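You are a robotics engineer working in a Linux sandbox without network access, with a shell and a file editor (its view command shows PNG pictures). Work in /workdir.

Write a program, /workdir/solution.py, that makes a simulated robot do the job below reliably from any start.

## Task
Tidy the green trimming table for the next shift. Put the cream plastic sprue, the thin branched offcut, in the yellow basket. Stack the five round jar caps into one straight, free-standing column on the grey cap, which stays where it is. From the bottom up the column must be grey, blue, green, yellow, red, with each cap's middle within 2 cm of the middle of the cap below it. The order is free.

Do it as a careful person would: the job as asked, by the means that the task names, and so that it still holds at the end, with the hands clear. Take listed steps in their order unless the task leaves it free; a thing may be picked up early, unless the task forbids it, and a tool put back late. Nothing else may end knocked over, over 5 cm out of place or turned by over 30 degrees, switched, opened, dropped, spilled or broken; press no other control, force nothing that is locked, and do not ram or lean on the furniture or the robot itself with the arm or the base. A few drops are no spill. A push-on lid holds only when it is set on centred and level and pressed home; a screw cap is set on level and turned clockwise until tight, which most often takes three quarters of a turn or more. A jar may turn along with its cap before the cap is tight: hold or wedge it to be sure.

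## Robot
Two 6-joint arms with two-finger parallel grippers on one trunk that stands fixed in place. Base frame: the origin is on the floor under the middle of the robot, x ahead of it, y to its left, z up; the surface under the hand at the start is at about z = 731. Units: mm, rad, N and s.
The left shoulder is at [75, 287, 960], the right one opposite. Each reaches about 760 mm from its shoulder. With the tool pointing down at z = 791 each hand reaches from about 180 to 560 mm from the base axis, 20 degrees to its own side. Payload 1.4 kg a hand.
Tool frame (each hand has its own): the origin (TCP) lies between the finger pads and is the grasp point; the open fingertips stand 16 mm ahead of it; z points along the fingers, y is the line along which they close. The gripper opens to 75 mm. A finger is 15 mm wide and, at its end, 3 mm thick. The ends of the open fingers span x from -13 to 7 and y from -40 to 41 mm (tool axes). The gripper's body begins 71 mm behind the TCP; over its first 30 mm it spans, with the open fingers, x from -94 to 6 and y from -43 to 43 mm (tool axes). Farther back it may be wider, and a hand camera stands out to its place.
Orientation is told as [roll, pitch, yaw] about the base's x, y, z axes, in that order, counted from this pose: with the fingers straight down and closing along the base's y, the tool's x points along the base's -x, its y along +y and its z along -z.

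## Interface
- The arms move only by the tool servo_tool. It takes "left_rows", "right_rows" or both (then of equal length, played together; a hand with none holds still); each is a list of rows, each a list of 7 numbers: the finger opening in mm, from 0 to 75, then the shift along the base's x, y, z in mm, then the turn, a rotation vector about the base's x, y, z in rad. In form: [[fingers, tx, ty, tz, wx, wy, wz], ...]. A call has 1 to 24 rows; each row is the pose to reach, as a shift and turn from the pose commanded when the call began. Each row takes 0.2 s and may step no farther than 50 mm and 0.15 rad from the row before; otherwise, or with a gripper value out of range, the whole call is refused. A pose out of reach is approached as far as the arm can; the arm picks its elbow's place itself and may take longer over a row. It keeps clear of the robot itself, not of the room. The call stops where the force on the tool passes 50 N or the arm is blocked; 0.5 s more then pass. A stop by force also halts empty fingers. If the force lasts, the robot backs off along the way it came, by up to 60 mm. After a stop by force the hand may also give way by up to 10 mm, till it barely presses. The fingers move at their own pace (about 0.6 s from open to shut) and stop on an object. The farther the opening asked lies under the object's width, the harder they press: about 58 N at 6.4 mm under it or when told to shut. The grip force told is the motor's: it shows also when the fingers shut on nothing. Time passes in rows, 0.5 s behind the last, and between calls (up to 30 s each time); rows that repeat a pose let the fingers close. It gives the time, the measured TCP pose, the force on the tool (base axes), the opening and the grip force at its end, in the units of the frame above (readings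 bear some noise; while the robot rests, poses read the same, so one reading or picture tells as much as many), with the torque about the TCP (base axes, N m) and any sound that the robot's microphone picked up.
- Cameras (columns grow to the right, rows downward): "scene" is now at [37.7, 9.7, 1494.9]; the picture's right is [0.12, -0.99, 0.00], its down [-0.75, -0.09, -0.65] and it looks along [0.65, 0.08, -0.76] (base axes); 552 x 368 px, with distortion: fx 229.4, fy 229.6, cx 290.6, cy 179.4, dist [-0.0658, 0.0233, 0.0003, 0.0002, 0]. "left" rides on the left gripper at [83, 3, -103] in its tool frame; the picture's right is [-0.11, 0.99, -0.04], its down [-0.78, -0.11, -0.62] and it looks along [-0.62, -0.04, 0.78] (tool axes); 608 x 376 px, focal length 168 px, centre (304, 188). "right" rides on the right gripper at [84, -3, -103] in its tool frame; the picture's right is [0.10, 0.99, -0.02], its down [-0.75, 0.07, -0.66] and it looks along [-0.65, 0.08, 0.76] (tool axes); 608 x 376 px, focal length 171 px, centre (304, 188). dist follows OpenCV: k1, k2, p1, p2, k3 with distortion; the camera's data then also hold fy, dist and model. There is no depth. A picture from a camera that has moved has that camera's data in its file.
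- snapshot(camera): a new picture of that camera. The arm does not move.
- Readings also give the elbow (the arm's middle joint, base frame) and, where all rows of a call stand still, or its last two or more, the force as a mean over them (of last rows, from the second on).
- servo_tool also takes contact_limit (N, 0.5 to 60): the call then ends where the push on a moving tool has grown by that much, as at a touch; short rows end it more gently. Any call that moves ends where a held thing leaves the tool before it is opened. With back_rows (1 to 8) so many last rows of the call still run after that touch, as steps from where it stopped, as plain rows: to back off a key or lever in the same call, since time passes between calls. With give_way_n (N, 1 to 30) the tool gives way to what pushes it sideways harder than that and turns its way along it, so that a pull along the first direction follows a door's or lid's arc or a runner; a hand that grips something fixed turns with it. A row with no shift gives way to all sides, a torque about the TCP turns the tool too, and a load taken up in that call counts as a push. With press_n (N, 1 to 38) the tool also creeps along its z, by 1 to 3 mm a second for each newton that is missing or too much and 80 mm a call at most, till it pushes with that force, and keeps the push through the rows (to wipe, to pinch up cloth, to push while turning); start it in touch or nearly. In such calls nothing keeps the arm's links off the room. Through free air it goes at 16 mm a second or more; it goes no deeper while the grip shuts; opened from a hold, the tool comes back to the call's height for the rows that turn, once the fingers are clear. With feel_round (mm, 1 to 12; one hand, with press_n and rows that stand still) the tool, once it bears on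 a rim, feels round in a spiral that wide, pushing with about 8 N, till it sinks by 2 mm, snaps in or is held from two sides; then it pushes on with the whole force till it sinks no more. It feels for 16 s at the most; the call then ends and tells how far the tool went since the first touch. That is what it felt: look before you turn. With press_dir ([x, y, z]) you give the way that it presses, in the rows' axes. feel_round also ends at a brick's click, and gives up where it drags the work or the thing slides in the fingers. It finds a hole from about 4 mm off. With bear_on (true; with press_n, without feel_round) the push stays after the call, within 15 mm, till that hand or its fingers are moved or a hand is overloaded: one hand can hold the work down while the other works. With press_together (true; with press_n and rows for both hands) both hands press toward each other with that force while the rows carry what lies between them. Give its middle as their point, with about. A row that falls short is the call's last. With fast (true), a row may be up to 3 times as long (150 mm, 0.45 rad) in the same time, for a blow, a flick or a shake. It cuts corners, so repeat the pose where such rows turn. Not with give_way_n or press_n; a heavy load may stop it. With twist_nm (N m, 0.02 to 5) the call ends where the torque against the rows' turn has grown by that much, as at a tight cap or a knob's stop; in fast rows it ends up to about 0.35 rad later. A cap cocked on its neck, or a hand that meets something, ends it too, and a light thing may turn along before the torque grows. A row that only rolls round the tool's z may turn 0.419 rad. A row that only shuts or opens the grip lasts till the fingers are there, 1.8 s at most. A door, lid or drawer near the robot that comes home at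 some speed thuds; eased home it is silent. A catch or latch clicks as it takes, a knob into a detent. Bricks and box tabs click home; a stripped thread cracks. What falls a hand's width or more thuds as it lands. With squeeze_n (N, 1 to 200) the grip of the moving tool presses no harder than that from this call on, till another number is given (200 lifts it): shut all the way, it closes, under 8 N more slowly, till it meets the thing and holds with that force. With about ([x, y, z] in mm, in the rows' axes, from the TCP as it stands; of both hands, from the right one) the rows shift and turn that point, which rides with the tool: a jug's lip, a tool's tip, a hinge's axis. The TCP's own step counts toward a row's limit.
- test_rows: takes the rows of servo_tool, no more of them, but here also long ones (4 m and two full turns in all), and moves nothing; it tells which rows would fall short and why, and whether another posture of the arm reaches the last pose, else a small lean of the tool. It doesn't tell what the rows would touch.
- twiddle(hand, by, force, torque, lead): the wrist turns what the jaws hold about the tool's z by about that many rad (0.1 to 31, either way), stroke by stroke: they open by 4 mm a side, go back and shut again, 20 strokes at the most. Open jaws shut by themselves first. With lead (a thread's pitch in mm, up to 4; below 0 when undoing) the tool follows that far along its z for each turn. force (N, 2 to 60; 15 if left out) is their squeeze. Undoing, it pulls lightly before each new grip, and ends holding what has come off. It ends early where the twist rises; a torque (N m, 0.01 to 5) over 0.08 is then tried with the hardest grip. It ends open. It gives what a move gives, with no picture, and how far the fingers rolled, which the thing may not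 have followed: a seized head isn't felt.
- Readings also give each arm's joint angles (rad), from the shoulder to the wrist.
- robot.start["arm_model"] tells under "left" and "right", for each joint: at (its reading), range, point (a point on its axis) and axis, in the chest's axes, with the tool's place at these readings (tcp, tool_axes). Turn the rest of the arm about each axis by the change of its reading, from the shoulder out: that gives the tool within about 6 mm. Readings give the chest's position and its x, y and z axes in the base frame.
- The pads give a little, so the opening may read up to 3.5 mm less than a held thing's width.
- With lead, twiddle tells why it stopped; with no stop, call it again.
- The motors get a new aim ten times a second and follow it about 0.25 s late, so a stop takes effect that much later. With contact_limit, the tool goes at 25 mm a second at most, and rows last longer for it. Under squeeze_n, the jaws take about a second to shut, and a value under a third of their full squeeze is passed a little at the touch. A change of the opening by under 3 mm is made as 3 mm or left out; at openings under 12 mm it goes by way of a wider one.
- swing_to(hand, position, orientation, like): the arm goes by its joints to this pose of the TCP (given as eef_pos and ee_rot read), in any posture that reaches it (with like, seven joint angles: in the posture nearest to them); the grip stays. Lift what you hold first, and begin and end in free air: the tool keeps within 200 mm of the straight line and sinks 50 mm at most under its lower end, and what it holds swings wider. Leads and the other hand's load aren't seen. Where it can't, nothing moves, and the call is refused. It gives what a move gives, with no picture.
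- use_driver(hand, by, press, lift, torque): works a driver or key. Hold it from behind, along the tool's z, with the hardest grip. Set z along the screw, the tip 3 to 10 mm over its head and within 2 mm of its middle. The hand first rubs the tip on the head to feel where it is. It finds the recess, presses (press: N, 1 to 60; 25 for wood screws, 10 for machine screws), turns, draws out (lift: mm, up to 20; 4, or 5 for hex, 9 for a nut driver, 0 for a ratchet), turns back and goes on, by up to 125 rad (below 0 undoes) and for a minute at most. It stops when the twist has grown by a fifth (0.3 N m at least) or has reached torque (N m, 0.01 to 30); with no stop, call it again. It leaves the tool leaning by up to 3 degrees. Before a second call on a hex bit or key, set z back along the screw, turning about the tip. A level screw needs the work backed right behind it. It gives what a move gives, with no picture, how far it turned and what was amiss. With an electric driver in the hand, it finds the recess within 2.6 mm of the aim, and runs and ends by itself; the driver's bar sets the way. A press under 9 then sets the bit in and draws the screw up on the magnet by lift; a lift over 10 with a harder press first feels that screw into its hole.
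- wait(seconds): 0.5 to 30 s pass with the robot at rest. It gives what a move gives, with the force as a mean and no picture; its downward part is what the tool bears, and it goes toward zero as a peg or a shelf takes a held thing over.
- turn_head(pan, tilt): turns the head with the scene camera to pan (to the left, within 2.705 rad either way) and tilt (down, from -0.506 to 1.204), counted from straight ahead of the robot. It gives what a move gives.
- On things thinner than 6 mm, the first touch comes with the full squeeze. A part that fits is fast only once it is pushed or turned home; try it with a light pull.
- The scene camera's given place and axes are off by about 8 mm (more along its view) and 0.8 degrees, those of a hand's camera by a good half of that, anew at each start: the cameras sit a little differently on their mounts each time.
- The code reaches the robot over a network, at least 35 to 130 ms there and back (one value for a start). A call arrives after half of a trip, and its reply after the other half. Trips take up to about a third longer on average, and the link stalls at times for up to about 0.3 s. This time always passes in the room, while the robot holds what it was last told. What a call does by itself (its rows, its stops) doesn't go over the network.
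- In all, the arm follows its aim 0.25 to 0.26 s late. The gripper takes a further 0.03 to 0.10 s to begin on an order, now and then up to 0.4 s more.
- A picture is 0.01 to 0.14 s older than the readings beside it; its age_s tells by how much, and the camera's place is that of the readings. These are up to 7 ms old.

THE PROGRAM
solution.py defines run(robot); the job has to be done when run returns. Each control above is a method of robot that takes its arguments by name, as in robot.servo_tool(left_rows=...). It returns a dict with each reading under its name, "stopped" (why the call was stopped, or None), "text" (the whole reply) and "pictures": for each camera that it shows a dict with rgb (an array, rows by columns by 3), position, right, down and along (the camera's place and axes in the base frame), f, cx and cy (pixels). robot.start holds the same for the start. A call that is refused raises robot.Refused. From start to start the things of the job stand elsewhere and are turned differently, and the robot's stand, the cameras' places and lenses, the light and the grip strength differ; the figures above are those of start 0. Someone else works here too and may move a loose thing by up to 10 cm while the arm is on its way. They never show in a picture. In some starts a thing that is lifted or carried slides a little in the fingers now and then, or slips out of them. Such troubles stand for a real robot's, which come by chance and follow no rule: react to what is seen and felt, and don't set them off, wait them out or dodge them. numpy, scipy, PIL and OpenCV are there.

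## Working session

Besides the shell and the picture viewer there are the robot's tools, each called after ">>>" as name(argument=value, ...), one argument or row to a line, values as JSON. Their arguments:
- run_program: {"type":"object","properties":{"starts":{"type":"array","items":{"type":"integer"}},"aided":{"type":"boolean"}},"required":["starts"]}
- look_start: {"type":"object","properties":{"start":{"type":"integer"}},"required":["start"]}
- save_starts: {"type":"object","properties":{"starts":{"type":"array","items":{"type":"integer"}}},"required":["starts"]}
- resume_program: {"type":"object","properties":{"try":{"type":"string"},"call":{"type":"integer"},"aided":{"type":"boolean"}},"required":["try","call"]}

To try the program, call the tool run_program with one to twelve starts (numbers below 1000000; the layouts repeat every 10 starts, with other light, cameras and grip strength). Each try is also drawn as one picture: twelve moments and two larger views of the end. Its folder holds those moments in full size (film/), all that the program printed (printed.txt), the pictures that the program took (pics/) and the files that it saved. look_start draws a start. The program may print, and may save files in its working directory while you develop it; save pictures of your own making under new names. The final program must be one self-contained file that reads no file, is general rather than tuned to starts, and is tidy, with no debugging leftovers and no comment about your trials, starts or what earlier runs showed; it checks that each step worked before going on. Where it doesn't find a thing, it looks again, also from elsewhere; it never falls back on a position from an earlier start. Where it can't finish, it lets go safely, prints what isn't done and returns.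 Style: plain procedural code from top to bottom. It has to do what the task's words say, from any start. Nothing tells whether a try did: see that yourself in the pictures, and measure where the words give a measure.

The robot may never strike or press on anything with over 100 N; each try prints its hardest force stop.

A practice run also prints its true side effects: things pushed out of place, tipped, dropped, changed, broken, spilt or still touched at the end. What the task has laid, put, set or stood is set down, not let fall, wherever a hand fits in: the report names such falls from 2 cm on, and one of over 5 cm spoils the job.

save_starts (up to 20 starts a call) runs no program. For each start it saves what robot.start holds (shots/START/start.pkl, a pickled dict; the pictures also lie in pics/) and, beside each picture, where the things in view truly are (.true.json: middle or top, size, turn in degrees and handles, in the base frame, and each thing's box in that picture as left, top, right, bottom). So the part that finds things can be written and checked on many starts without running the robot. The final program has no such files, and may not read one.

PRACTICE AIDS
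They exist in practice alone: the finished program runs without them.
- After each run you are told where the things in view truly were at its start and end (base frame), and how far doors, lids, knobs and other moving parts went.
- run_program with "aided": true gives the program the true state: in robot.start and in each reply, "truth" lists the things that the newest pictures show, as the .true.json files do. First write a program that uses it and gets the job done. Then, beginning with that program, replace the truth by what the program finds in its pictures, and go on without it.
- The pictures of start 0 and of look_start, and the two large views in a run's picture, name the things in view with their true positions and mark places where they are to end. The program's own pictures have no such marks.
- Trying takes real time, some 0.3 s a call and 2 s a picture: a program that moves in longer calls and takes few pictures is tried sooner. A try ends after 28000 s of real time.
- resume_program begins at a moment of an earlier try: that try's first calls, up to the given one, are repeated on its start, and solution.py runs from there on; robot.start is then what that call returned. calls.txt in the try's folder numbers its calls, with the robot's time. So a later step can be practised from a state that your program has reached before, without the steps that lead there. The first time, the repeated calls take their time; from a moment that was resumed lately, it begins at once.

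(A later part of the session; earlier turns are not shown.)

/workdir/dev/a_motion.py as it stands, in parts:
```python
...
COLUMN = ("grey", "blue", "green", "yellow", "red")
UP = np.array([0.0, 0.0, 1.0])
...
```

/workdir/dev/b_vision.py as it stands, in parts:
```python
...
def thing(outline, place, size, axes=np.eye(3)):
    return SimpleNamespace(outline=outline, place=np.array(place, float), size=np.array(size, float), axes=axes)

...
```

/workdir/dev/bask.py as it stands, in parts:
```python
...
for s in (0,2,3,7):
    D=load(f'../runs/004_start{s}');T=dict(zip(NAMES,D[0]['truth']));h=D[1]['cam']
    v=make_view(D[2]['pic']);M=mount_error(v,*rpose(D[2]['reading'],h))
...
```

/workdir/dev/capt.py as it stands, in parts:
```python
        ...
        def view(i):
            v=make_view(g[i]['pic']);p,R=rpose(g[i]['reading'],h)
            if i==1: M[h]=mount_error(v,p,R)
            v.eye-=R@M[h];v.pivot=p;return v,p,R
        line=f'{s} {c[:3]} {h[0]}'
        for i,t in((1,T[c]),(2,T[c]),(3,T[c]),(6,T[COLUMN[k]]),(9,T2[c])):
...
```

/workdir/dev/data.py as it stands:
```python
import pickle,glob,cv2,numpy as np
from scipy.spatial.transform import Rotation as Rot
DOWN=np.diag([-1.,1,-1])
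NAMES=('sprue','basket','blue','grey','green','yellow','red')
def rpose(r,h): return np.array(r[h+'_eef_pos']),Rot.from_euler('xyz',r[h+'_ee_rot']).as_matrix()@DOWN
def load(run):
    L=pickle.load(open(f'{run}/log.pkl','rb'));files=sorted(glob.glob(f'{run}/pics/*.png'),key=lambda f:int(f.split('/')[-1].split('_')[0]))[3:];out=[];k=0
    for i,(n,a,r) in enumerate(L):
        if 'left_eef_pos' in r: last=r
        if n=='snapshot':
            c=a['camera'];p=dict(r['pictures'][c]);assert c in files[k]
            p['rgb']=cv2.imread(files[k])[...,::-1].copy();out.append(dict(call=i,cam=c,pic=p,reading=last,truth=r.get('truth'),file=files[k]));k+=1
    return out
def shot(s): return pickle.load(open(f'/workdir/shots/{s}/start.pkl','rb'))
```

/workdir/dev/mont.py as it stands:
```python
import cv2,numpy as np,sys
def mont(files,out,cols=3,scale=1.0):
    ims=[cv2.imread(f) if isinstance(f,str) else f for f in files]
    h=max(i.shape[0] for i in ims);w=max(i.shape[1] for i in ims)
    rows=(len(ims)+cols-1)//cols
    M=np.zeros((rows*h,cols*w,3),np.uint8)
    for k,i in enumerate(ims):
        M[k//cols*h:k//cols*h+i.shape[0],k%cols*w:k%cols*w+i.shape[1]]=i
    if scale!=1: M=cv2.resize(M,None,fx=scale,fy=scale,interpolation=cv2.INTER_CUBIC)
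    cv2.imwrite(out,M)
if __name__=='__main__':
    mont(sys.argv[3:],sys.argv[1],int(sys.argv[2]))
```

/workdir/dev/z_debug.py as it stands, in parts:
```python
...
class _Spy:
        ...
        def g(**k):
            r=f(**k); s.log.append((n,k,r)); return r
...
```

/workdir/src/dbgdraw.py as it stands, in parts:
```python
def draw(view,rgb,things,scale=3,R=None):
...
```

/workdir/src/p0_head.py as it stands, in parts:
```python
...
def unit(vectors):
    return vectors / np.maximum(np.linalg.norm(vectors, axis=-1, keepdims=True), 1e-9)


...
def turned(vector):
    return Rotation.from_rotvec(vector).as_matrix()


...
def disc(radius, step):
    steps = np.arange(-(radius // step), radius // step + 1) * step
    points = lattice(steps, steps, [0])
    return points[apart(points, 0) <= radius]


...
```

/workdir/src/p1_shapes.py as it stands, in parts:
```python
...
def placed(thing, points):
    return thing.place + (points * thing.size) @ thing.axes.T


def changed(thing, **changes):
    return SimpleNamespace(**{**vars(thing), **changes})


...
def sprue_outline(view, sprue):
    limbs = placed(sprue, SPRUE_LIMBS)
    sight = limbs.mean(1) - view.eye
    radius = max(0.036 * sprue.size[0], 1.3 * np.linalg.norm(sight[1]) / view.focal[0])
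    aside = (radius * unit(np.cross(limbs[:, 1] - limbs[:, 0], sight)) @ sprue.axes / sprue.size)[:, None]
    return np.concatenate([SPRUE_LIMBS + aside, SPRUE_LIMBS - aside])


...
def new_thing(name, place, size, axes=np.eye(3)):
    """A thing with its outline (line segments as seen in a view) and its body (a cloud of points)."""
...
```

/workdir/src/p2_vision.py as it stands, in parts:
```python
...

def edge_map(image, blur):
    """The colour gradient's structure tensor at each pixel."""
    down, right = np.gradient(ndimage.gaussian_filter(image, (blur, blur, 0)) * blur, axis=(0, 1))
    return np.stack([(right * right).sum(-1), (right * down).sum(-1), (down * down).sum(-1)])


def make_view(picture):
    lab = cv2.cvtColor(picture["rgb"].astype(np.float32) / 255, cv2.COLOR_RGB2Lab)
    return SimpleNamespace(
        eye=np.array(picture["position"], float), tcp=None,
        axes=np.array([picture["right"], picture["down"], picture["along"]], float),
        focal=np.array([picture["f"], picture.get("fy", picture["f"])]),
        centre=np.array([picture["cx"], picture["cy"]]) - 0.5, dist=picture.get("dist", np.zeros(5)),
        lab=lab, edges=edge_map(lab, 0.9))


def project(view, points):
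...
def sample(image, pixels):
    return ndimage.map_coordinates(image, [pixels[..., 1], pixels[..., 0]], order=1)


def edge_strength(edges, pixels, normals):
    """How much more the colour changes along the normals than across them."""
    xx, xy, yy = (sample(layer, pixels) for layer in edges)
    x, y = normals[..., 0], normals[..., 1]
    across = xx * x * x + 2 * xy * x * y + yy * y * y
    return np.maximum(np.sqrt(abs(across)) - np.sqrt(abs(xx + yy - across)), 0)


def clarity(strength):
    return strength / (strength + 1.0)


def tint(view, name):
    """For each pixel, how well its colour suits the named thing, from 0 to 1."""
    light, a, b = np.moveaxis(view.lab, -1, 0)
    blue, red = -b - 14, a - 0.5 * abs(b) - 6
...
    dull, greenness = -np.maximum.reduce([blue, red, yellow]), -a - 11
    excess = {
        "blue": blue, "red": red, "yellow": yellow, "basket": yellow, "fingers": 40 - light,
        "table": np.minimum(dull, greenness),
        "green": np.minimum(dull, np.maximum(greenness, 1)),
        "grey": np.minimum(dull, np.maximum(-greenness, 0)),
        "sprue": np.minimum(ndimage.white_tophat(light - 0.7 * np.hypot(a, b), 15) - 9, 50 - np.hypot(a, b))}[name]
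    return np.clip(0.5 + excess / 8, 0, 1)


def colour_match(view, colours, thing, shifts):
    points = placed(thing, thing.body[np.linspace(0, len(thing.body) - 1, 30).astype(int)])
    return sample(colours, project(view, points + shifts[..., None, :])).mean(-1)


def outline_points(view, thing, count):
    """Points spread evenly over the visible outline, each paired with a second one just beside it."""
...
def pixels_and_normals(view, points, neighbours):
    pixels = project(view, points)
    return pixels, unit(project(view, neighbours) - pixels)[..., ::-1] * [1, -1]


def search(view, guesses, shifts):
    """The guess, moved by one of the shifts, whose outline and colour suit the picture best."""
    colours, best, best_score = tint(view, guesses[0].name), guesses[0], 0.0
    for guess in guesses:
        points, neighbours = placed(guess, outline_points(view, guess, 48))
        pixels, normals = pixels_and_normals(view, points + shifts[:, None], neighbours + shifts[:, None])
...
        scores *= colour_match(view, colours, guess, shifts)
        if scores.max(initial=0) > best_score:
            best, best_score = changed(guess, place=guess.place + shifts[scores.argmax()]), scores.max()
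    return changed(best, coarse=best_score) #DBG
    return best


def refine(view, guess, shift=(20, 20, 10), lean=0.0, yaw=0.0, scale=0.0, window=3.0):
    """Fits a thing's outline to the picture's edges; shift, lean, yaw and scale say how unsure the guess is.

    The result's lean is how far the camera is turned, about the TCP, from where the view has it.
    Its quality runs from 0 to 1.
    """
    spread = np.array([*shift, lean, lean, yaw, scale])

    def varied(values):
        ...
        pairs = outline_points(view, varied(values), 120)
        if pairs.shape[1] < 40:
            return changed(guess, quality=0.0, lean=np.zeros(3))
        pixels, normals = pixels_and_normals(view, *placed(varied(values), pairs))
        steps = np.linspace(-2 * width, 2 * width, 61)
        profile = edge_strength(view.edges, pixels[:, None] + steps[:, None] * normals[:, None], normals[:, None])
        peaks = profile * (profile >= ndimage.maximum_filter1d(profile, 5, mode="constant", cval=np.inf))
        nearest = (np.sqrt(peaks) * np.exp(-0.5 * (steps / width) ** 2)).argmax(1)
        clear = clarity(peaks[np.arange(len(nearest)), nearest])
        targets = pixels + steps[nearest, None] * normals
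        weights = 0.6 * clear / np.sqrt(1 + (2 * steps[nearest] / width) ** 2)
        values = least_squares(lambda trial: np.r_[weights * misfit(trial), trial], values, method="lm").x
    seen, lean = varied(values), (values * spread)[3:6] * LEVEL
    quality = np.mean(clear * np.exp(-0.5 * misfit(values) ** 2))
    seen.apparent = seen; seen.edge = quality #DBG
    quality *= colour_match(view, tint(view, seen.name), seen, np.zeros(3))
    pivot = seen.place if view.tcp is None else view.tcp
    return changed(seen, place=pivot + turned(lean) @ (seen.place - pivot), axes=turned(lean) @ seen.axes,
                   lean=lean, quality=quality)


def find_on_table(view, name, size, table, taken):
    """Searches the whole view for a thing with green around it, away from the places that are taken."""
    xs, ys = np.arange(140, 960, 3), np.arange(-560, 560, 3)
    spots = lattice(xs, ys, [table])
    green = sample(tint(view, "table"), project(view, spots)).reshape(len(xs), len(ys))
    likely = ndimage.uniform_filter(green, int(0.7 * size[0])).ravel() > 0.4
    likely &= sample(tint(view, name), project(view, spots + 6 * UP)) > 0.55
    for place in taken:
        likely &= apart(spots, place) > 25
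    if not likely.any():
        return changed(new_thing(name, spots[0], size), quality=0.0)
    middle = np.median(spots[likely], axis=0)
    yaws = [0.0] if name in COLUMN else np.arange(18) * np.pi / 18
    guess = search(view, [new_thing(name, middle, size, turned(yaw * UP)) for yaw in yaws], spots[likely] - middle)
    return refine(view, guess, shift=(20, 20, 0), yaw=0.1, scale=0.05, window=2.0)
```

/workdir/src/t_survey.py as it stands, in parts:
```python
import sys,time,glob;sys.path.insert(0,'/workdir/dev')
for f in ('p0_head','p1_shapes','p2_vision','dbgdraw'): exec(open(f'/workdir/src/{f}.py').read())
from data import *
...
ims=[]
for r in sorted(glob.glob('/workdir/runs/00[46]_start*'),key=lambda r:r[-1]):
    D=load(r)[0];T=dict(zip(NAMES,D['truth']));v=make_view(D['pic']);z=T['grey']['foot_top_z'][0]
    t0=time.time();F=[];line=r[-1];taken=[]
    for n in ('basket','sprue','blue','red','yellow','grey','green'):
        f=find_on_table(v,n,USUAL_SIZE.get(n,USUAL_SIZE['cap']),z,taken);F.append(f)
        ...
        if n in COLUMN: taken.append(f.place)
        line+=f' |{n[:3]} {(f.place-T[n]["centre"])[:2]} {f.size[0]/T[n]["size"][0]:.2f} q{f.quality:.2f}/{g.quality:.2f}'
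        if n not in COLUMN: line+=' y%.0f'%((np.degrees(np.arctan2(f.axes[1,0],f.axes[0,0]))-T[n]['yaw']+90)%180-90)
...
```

View /workdir/dev/c.png

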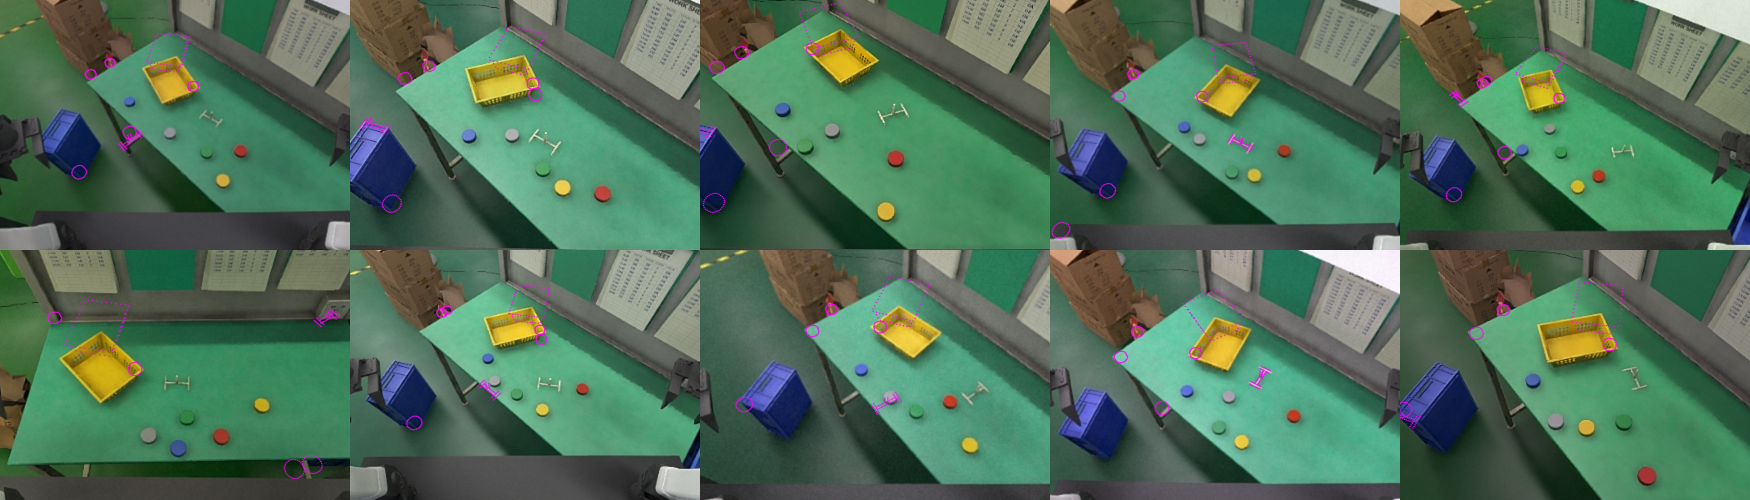

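```bash
cd /workdir/src; python - <<'EOF'
s=open('p2_vision.py').read()
old=s[s.index('def edge_map'):s.index('def make_view')]
s=s.replace(old,'''def edge_map(lab):
    """The colour gradient's structure tensor, scaled so that each distinct edge has a strength of about 1."""
    down, right = np.gradient(ndimage.gaussian_filter(lab, (0.8, 0.8, 0)), axis=(0, 1))
    tensor = np.stack([(right * right).sum(-1), (right * down).sum(-1), (down * down).sum(-1)])
    return tensor / (ndimage.maximum_filter(tensor[0] + tensor[2], 3) + NOISE)
NOISE=6


''')
s=s.replace('edge_map(lab, 0.9)','edge_map(lab)')
s=s.replace('''def clarity(strength):
    return strength / (strength + 1.0)
''','''def all_round(support):
    """A mean of an outline's support that is low where a whole stretch of it has none."""
    stretches = ndimage.uniform_filter1d(support, support.shape[-1] // 5, mode="wrap")
    return np.exp(np.log(stretches + 0.01).mean(-1))
''')
s=s.replace('''        scores = clarity(edge_strength(view.edges, pixels, normals)).sum(1) / max(len(points), 30)
        scores *= colour_match''','''        scores = all_round(edge_strength(view.edges, pixels, normals)) * colour_match''')
s=s.replace('''        pixels, normals = pixels_and_normals(view, points + shifts''','''        if len(points) < 24:
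            continue
        pixels, normals = pixels_and_normals(view, points + shifts''')
s=s.replace('clear = clarity(peaks[np.arange(len(nearest)), nearest])','clear = peaks[np.arange(len(nearest)), nearest]')
s=s.replace('quality = np.mean(clear','quality = all_round(clear')
s=s.replace('np.hypot(a, b), 15) - 9','np.hypot(a, b), 15) - 7')
open('p2_vision.py','w').write(s)
s=open('t_survey.py').read()
s=s.replace("('basket','sprue','blue','red','yellow','grey','green')","('basket','blue','red','yellow','grey','green','sprue')")
s=s.replace('{f.size[0]/T[n]["size"][0]:.2f} q{f.quality:.2f}/{g.quality:.2f}','c{getattr(f,"coarse",0)*100:.0f}/{getattr(g,"coarse",0)*100:.0f} q{f.quality*100:.0f}/{g.quality*100:.0f}')
open('t_survey.py','w').write(s)
EOF
python t_survey.py
```

```text
0 |bas [ 1. -3.] c58/4 q53/3 y1 |blu [ 3. -8.] c72/12 q74/16 |red [ 7. -2.] c72/8 q76/12 |yel [ 9. -3.] c65/17 q77/29 |gre [ 4. -6.] c62/20 q61/27 |gre [ 3. -4.] c54/23 q53/24 |spr [ 5. -2.] c30/20 q35/16 y-2 8.0
1 |bas [ 4. -1.] c63/3 q61/3 y-1 |blu [4. 6.] c74/11 q78/11 |red [-4. 9.] c76/6 q79/11 |yel [-3. 8.] c65/20 q64/23 |gre [-1. 4.] c64/18 q63/18 |gre [-2. 7.] c60/23 q63/16 |spr [-2. 4.] c29/20 q37/13 y-0 7.8
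2 |bas [-21. 20.] c44/3 q54/3 y-0 |blu [-15. 22.] c74/10 q76/10 |red [-20. 20.] c76/2 q77/2 |yel [-17. 20.] c69/11 q81/13 |gre [-19. 20.] c66/19 q67/21 |gre [-17. 22.] c53/24 q61/24 |spr [-21. 21.] c44/25 q53/22 y-1 7.7
3 |bas [14. 7.] c56/5 q54/3 y0 |blu [ 7. 12.] c74/12 q79/13 |red [5. 4.] c66/6 q71/11 |yel [4. 6.] c70/14 q78/19 |gre [ 3. 10.] c62/23 q63/28 |gre [1. 9.] c51/17 q51/17 |spr [5. 8.] c24/24 q38/24 y-1 8.0
4 |bas [-25. 16.] c46/6 q58/4 y-0 |blu [-17. 15.] c70/11 q74/13 |red [-15. 19.] c62/6 q70/11 |yel [-12. 18.] c67/19 q75/20 |gre [-21. 16.] c58/21 q58/18 |gre [-19. 17.] c56/29 q57/31 |spr [-18. 22.] c28/20 q37/11 y3 7.7
5 |bas [10. 0.] c48/3 q63/2 y-1 |blu [8. 1.] c80/0 q82/1 |red [ 8. -0.] c72/0 q76/0 |yel [ 6. -1.] c56/24 q68/25 |gre [7. 1.] c61/19 q60/22 |gre [7. 0.] c57/23 q57/26 |spr [10. -1.] c18/17 q42/14 y-0 6.9
6 |bas [24. 16.] c59/3 q61/3 y0 |blu [23. 17.] c76/9 q76/9 |red [19. 13.] c69/6 q72/10 |yel [22. 13.] c69/16 q70/15 |gre [18. 15.] c62/17 q61/18 |gre [18. 14.] c59/22 q65/18 |spr [ 11. 323.] c24/22 q26/40 y59 8.4
7 |bas [-8. 2.] c36/4 q50/3 y1 |blu [-4. -2.] c75/5 q79/6 |red [0. 2.] c60/6 q74/11 |yel [3. 2.] c61/15 q77/33 |gre [-3. 0.] c62/20 q59/19 |gre [-2. 2.] c59/19 q63/19 |spr [5. 2.] c22/19 q25/16 y14 6.9
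8 |bas [-15. -7.] c46/5 q62/5 y-1 |blu [-12. -6.] c74/6 q80/8 |red [-14. -3.] c60/11 q75/20 |yel [-9. -3.] c68/19 q76/18 |gre [-14. -6.] c63/18 q64/14 |gre [-12. -4.] c63/20 q68/20 |spr [-13. -4.] c20/18 q38/17 y-1 6.4
9 |bas [-5. 8.] c53/4 q66/3 y-1 |blu [-4. 8.] c78/6 q79/14 |red [-4. 10.] c80/12 q80/13 |yel [-5. 9.] c71/22 q69/27 |gre [-4. 9.] c71/16 q72/21 |gre [-6. 10.] c54/20 q58/15 |spr [-6. 10.] c20/19 q42/18 y-2 7.3
```

```bash
cd /workdir/src; python - <<'EOF'
s=open('p2_vision.py').read()
old=s[s.index('def tint'):s.index('def colour_match')]
s=s.replace(old,'''def tint(view, name):
    """For each pixel, how well its colour suits the named thing, from 0 to 1."""
    light, a, b = np.moveaxis(view.lab, -1, 0)
    blue, red = -b - 14, a - 0.5 * abs(b) - 6
    yellow = np.minimum(b + 0.9 * a, b - 2 * a) - 20
    dull, greenness = -np.maximum.reduce([blue, red, yellow]), -a - 11
    thin_and_pale = ndimage.white_tophat(light - 0.7 * np.hypot(a, b), 5 if view.tcp is None else 15) - 6
    excess = {
        "blue": blue, "red": red, "yellow": yellow, "basket": yellow + 8, "fingers": 40 - light,
        "table": np.minimum(dull, greenness),
        "green": np.minimum(dull, np.maximum(greenness, 1)),
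        "grey": np.minimum(dull, np.maximum(-greenness, 0)),
        "sprue": np.minimum(thin_and_pale, dull + 25)}[name]
    return np.clip(0.5 + excess / 8, 0, 1)


''')
s=s.replace('''    yaws = [0.0] if name in COLUMN else np.arange(18) * np.pi / 18
    guess = search(view, [new_thing(name, middle, size, turned(yaw * UP)) for yaw in yaws], spots[likely] - middle)
''','''    guesses = variants(new_thing(name, middle, size), np.arange(24) * np.pi / 24)
    guess = search(view, guesses, spots[likely][::1 + 10 * (name == "basket")] - middle)
''')
s=s.replace('''def find_on_table''','''def variants(thing, yaws):
    """The thing turned by each of the yaws and in slightly different sizes; a cap needs neither."""
    if thing.name in COLUMN:
        return [thing]
    return [changed(thing, axes=turned(yaw * UP) @ thing.axes, size=thing.size * scale)
            for yaw in yaws for scale in (0.95, 1.0, 1.05)]


def find_on_table''')
open('p2_vision.py','w').write(s)
EOF
python t_survey.py | sed 's/|blu.*|spr/|spr/'
```

```text
0 |bas [ 1. -3.] c57/5 q56/3 y1 |spr [ 5. -2.] c31/14 q36/11 y-1 7.1
1 |bas [3. 2.] c61/5 q66/4 y-1 |spr [-3. 3.] c31/22 q36/19 y-0 8.0
2 |bas [-21. 20.] c63/4 q61/4 y-0 |spr [-21. 21.] c47/15 q53/13 y-0 7.1
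3 |bas [ 9. 10.] c51/10 q59/10 y0 |spr [5. 8.] c24/14 q38/14 y-1 7.4
4 |bas [-25. 16.] c58/14 q62/14 y-0 |spr [-18. 22.] c35/15 q40/12 y1 7.3
5 |bas [15. 5.] c56/8 q51/8 y-0 |spr [10. 3.] c20/12 q24/10 y-0 7.1
6 |bas [24. 16.] c55/4 q66/4 y-0 |spr [20. 12.] c17/15 q30/15 y2 8.0
7 |bas [-8. 2.] c51/4 q55/3 y0 |spr [2. 4.] c20/14 q33/14 y8 7.2
8 |bas [-15. -7.] c62/4 q65/4 y-0 |spr [-13. -4.] c19/13 q34/9 y-1 6.6
9 |bas [-5. 8.] c58/3 q70/3 y-1 |spr [-10. 10.] c22/15 q24/8 y0 7.5
```

```bash
cd /workdir/src; cat > t_tint.py <<'EOF'
import sys,time,glob;sys.path.insert(0,'/workdir/dev')
for f in ('p0_head','p1_shapes','p2_vision','dbgdraw'): exec(open(f'/workdir/src/{f}.py').read())
from data import *
from mont import mont
rows=[[],[],[],[],[]]
for r in sorted(glob.glob('/workdir/runs/00[46]_start*'),key=lambda r:r[-1]):
    D=load(r)[0];v=make_view(D['pic']);T=dict(zip(NAMES,D['truth']))
    f=find_on_table(v,'sprue',USUAL_SIZE['sprue'],T['grey']['foot_top_z'][0],[])
    u=project(v,f.place).astype(int);sl=np.s_[u[1]-22:u[1]+22,u[0]-22:u[0]+22]
    L,a,b=np.moveaxis(v.lab,-1,0)
    g=lambda m:np.uint8(np.clip(m,0,1)*255)[...,None].repeat(3,-1)
    for k,im in enumerate([D['pic']['rgb'][...,::-1],g(tint(v,'sprue')),g(ndimage.white_tophat(L-.7*np.hypot(a,b),7)/30),g(np.sqrt(v.edges[0]+v.edges[2]))]):
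        rows[k].append(cv2.resize(im[sl],None,fx=4,fy=4,interpolation=cv2.INTER_NEAREST))
    im=rows[0][-1].copy()
    for p in project(v,placed(f,f.body)): cv2.circle(im,tuple(np.int32((p-u+22.5)*4)),1,(255,0,255),-1)
    rows[4].append(im)
mont(sum(rows,[]),'/workdir/dev/m1.png',10)
EOF
python t_tint.py
```

```text
(no output)
```

View /workdir/dev/m1.png

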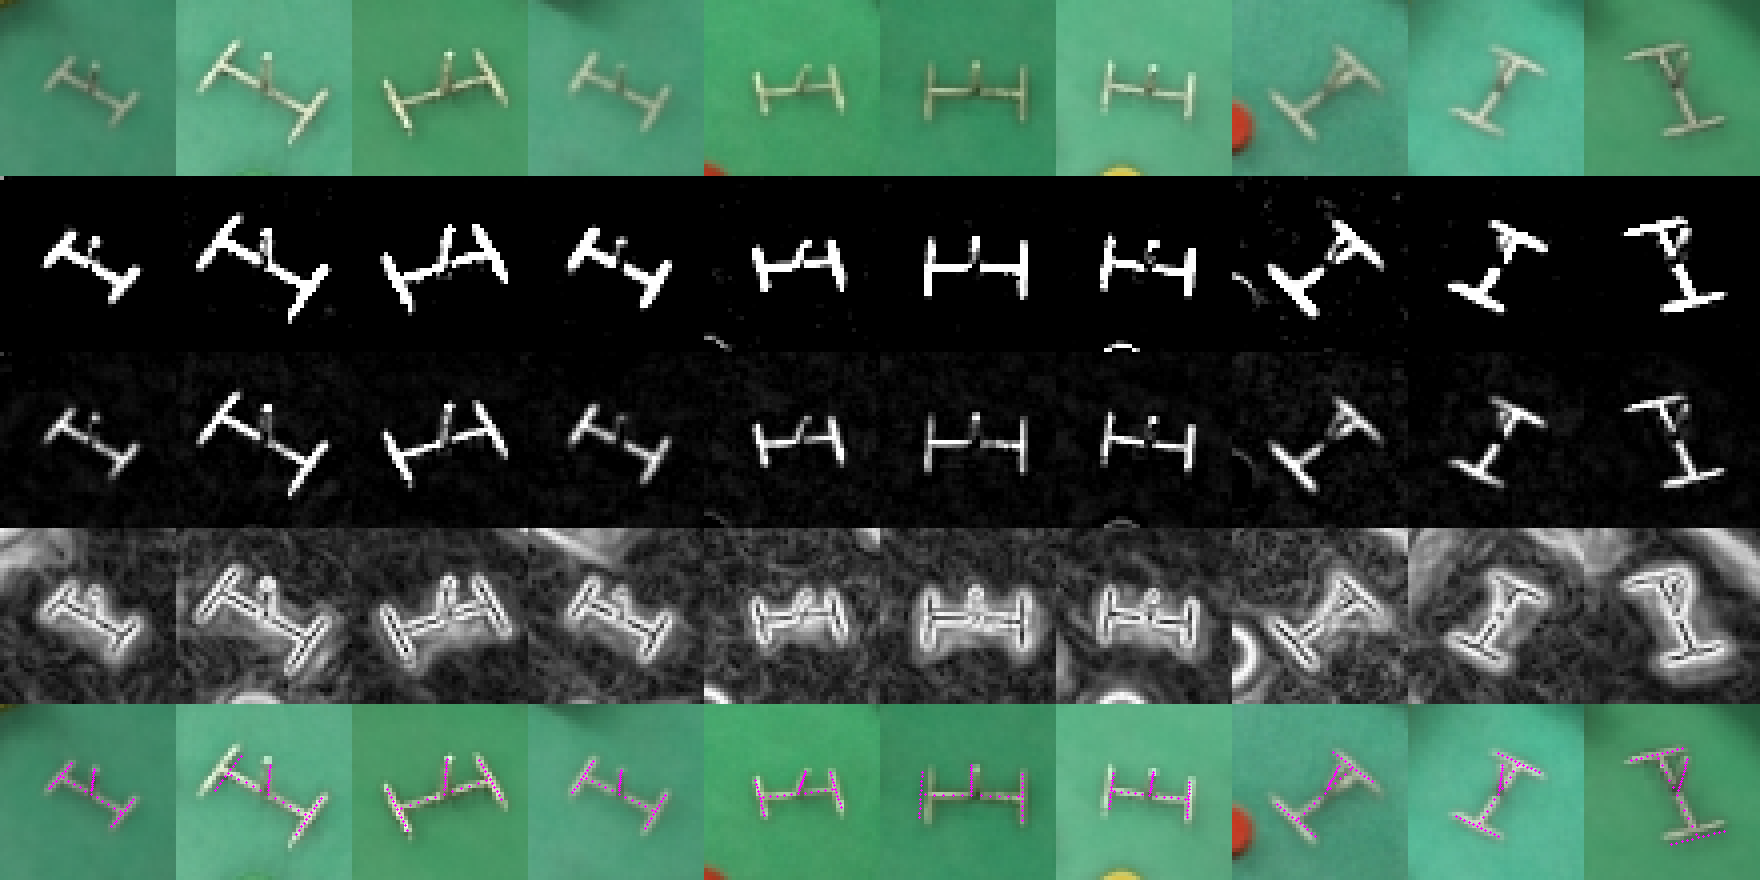

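```bash
cd /workdir/src; python - <<'EOF'
s=open('p2_vision.py').read()
s=s.replace('likely &= sample(tint(view, name), project(view, spots + 6 * UP)) > 0.55','likely &= sample(ndimage.uniform_filter(tint(view, name), 9), project(view, spots + 8 * UP)) > (0.4 if name in COLUMN else 0.1)')
s=s.replace('5 if view.tcp is None else 15) - 6','7 if view.tcp is None else 15) - 9')
s=s.replace('(0.95, 1.0, 1.05)','(0.94, 1.0, 1.06)').replace('1 + 10 *','1 + 6 *')
open('p2_vision.py','w').write(s)
s=open('p1_shapes.py').read()
s=s.replace('1.3 * np','1.5 * np')
open('p1_shapes.py','w').write(s)
EOF
python t_survey.py | sed 's/|blu.*|spr/|spr/'
```

```text
0 |bas [ 1. -3.] c59/10 q56/9 y1 |spr [ 5. -3.] c30/11 q34/11 y-1 15.0
1 |bas [3. 2.] c59/10 q67/10 y-1 |spr [-1. 6.] c36/20 q45/15 y-3 23.1
2 |bas [-21. 20.] c59/7 q61/7 y-0 |spr [-21. 21.] c44/17 q52/12 y-0 18.4
3 |bas [13. 8.] c53/11 q58/10 y0 |spr [5. 8.] c31/14 q35/15 y-1 16.8
4 |bas [-25. 16.] c57/14 q62/14 y-0 |spr [-18. 22.] c33/15 q38/4 y1 18.5
5 |bas [15. 5.] c56/10 q51/10 y-0 |spr [10. -0.] c33/11 q37/6 y-0 14.5
6 |bas [24. 16.] c57/8 q66/9 y0 |spr [21. 14.] c30/15 q37/15 y2 21.0
7 |bas [-8. 2.] c56/5 q55/5 y0 |spr [-0. 3.] c34/13 q39/14 y2 16.1
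8 |bas [-15. -7.] c59/6 q65/5 y-0 |spr [-13. -4.] c32/14 q35/10 y-0 14.3
9 |bas [-4. 4.] c68/5 q66/4 y-1 |spr [-6. 10.] c34/11 q38/9 y-0 16.6
```

```bash
cd /workdir/src; python - <<'EOF'
s=open('p2_vision.py').read()
old=s[s.index('def search'):s.index('def refine')]
s=s.replace(old,'''def search(view, guesses, shifts):
    """The guess, moved by one of the shifts, whose colour and outline suit the picture best."""
    colours, best, best_score = tint(view, guesses[0].name), guesses[0], 0.0
    for guess in guesses:
        scores = colour_match(view, colours, guess, shifts)
        likely, scores = shifts[scores > 0.4], scores[scores > 0.4]
        points, neighbours = placed(guess, outline_points(view, guess, 48))
        if len(points) >= 16 and len(likely):
            pixels, normals = pixels_and_normals(view, points + likely[:, None], neighbours + likely[:, None])
            scores = scores * all_round(edge_strength(view.edges, pixels, normals))
            if scores.max() > best_score:
                best, best_score = changed(guess, place=guess.place + likely[scores.argmax()]), scores.max()
    return changed(best, coarse=best_score) #DBG
    return best


''')
s+='''
def find_near(view, thing, radius, depth, lean=0.02):
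    """Searches a hand's view for a thing within radius to the side and depth above or below its place."""
    guesses = [changed(variant, place=thing.place + height * UP) for variant in variants(thing, (-0.05, 0, 0.05))
               for height in np.linspace(-depth, depth, 2 * int(depth / 5) + 1)]
    guess = search(view, guesses, disc(radius, 1.7))
    if thing.name in COLUMN:
        return refine(view, guess, lean=lean, window=2.0)
    return refine(view, guess, shift=(20, 20, 4), lean=lean, yaw=0.1, scale=0.02)


def mount_error(view, tcp, axes):
    """How far, in tool axes, the open fingers appear from where the camera's data put them."""
    fingers, sight = new_thing("fingers", tcp, (1, 1, 1), axes), unit(tcp - view.eye)
    guesses = [changed(fingers, place=tcp + depth * sight) for depth in range(-12, 13, 3)]
    guess = search(view, guesses, disc(15, 0.7) @ view.axes)
    found = refine(view, guess, shift=(5, 5, 5), lean=0.006, yaw=0.006)
    view.q = found.quality #DBG
    return (found.place - tcp) @ axes if found.quality > 0.4 else None

'''
open('p2_vision.py','w').write(s)
EOF
cat > t_caps.py <<'EOF'
import sys,time,glob;sys.path.insert(0,'/workdir/dev')
for f in ('p0_head','p1_shapes','p2_vision','dbgdraw'): exec(open(f'/workdir/src/{f}.py').read())
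from data import *
from mont import mont
np.set_printoptions(suppress=True,linewidth=200,precision=0)
ims=[]
for s in (0,2,3,7):
    D=load(f'../runs/004_start{s}');M={}
    for k in range(4):
        g=D[11+10*k:22+10*k];T=dict(zip(NAMES,g[0]['truth']));T2=dict(zip(NAMES,g[10]['truth']));h=g[1]['cam'];c=COLUMN[k+1]
        size=np.array(USUAL_SIZE['cap'])*T[c]['size'][0]/45
        line=f'{s} {c[:3]} {h[0]}'
        for i,n,t in((1,c,T[c]),(2,c,T[c]),(3,c,T[c]),(6,COLUMN[k],T[COLUMN[k]]),(9,c,T2[c])):
            v=make_view(g[i]['pic']);p,R=rpose(g[i]['reading'],h)
            if i==1: M[h]=mount_error(v,p,R);q=v.q
            v.eye-=R@M[h];v.tcp=p
            P=np.r_[t['centre'][:2],t['foot_top_z'][0]]
            f=find_near(v,new_thing(n,P,size),35,15,lean=.06)
            line+=f' | {f.place-P} {np.degrees(f.lean@R)[:2]} {f.quality*100:.0f}'
            ims.append(draw(v,g[i]['pic']['rgb'],[f],2,90))
        print(' '.join(line.split()).replace('.',''),M[h],round(q,2))
mont(ims,'/workdir/dev/c.png',10)
EOF
time python t_caps.py
```

```text
0 blu l | [-7 -0 -5] [ 0 -2] 82 | [ 1 -0 -8] [ 0 -3] 83 | [ 2 0 -7] [ 0 -3] 45 | [ 2 6 -11] [-0 -2] 70 | [ 2 6 -11] [-0 -2] 78 [-5. -5. -1.] 0.64
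0 gre l | [-1 15 -3] [-1 -0] 63 | [ 3 10 -3] [-1 -2] 58 | [ 4 8 -3] [-0 -3] 57 | [-0 10 -4] [-0 -1] 51 | [ 1 7 -4] [ 0 -1] 68 [-5. -5. -1.] 0.81
0 yel l | [ 4 20 -1] [-1 -0] 80 | [ 6 12 -1] [-1 -2] 74 | [ 7 11 -1] [-1 -4] 69 | [-3 11 2] [-0 1] 38 | [ 1 9 -3] [-0 -1] 80 [-5. -5. -1.] 0.83
0 red r | [4 8 1] [0 1] 77 | [1 7 1] [0 1] 77 | [0 7 1] [0 2] 70 | [ 12 23 -16] [ 0 -1] 19 | [-3 12 7] [-0 2] 61 [ 3. -3. -3.] 0.78
2 blu l | [-1 -3 -3] [-1 -0] 83 | [ 0 1 -2] [-2 0] 84 | [ 0 2 -2] [-2 -0] 77 | [-3 1 -0] [-1 -1] 43 | [-2 3 -2] [-2 1] 77 [ 3. -3.  2.] 0.77
2 gre l | [-3 -2 -1] [-1 -1] 61 | [-2 -0 -2] [-1 -0] 57 | [-1 2 -1] [-2 -1] 60 | [-2 2 -2] [-1 -0] 36 | [-1 3 -0] [-1 0] 73 [ 3. -4.  2.] 0.84
2 yel l | [-4 6 -0] [-2 0] 79 | [-1 6 0] [-2 -1] 73 | [0 6 1] [-3 -1] 71 | [ 1 1 -8] [-0 -0] 23 | [-2 4 0] [-2 1] 80 [ 3. -3.  2.] 0.85
2 red l | [-3 4 -2] [-1 0] 77 | [ 0 4 -1] [-2 1] 76 | [ 1 4 -0] [-2 1] 69 | [-1 5 -2] [-1 -0] 42 | [-1 3 -2] [-2 0] 81 [ 3. -4.  2.] 0.84
3 blu l | [ 6 -7 -2] [1 1] 80 | [ 3 -8 -1] [1 1] 79 | [ 3 -8 -0] [1 2] 74 | [ 5 -10 -0] [1 0] 18 | [ 3 -9 1] [1 2] 74 [-3.  1.  8.] 0.77
3 gre l | [ 3 -15 2] [0 0] 54 | [ -0 -14 4] [0 0] 54 | [ -2 -14 5] [1 1] 49 | [ 4 -7 1] [0 0] 43 | [ 4 -7 2] [-0 1] 66 [-4.  1.  9.] 0.77
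3 yel l | [ -1 -18 4] [1 0] 73 | [ -4 -16 5] [0 0] 72 | [ -4 -15 4] [0 1] 62 | [ 6 -7 -1] [-0 0] 38 | [ 4 -7 2] [0 1] 77 [-3.  1.  9.] 0.82
3 red r | [7 7 6] [-0 2] 77 | [4 6 6] [-0 3] 76 | [3 5 5] [0 4] 65 | [-3 17 -9] [0 1] 17 | [ 3 17 11] [0 3] 70 [-3.  5.  2.] 0.67
7 blu l | [-3 -0 -6] [-1 -0] 83 | [ 0 2 -5] [-2 0] 83 | [ 2 2 -5] [-2 0] 75 | [-2 4 -4] [-0 -0] 35 | [-0 6 -5] [-2 0] 81 [-1.  3.  2.] 0.75
7 gre r | [ 8 2 -9] [ 1 -0] 44 | [ 2 6 -1] [-0 0] 49 | [ 2 7 -2] [-1 1] 32 | [ 1 6 -2] [-0 0] 30 | [1 6 0] [-1 0] 58 [ 2. -2. -1.] 0.81
7 yel r | [ 5 -1 -4] [-1 -0] 76 | [ 4 1 -4] [-1 0] 79 | [ 4 2 -5] [-2 0] 72 | [ 1 6 -2] [-0 0] 35 | [1 5 1] [-1 1] 75 [ 2. -2. -1.] 0.85
7 red r | [ 6 -1 -8] [-0 0] 79 | [ 4 3 -5] [-1 1] 77 | [ 4 5 -4] [-1 1] 75 | [ 1 5 -2] [-0 0] 36 | [ 2 5 -2] [-1 1] 66 [ 2. -2. -1.] 0.84
real	0m17.445s
user	0m17.468s
sys	0m0.209s
```

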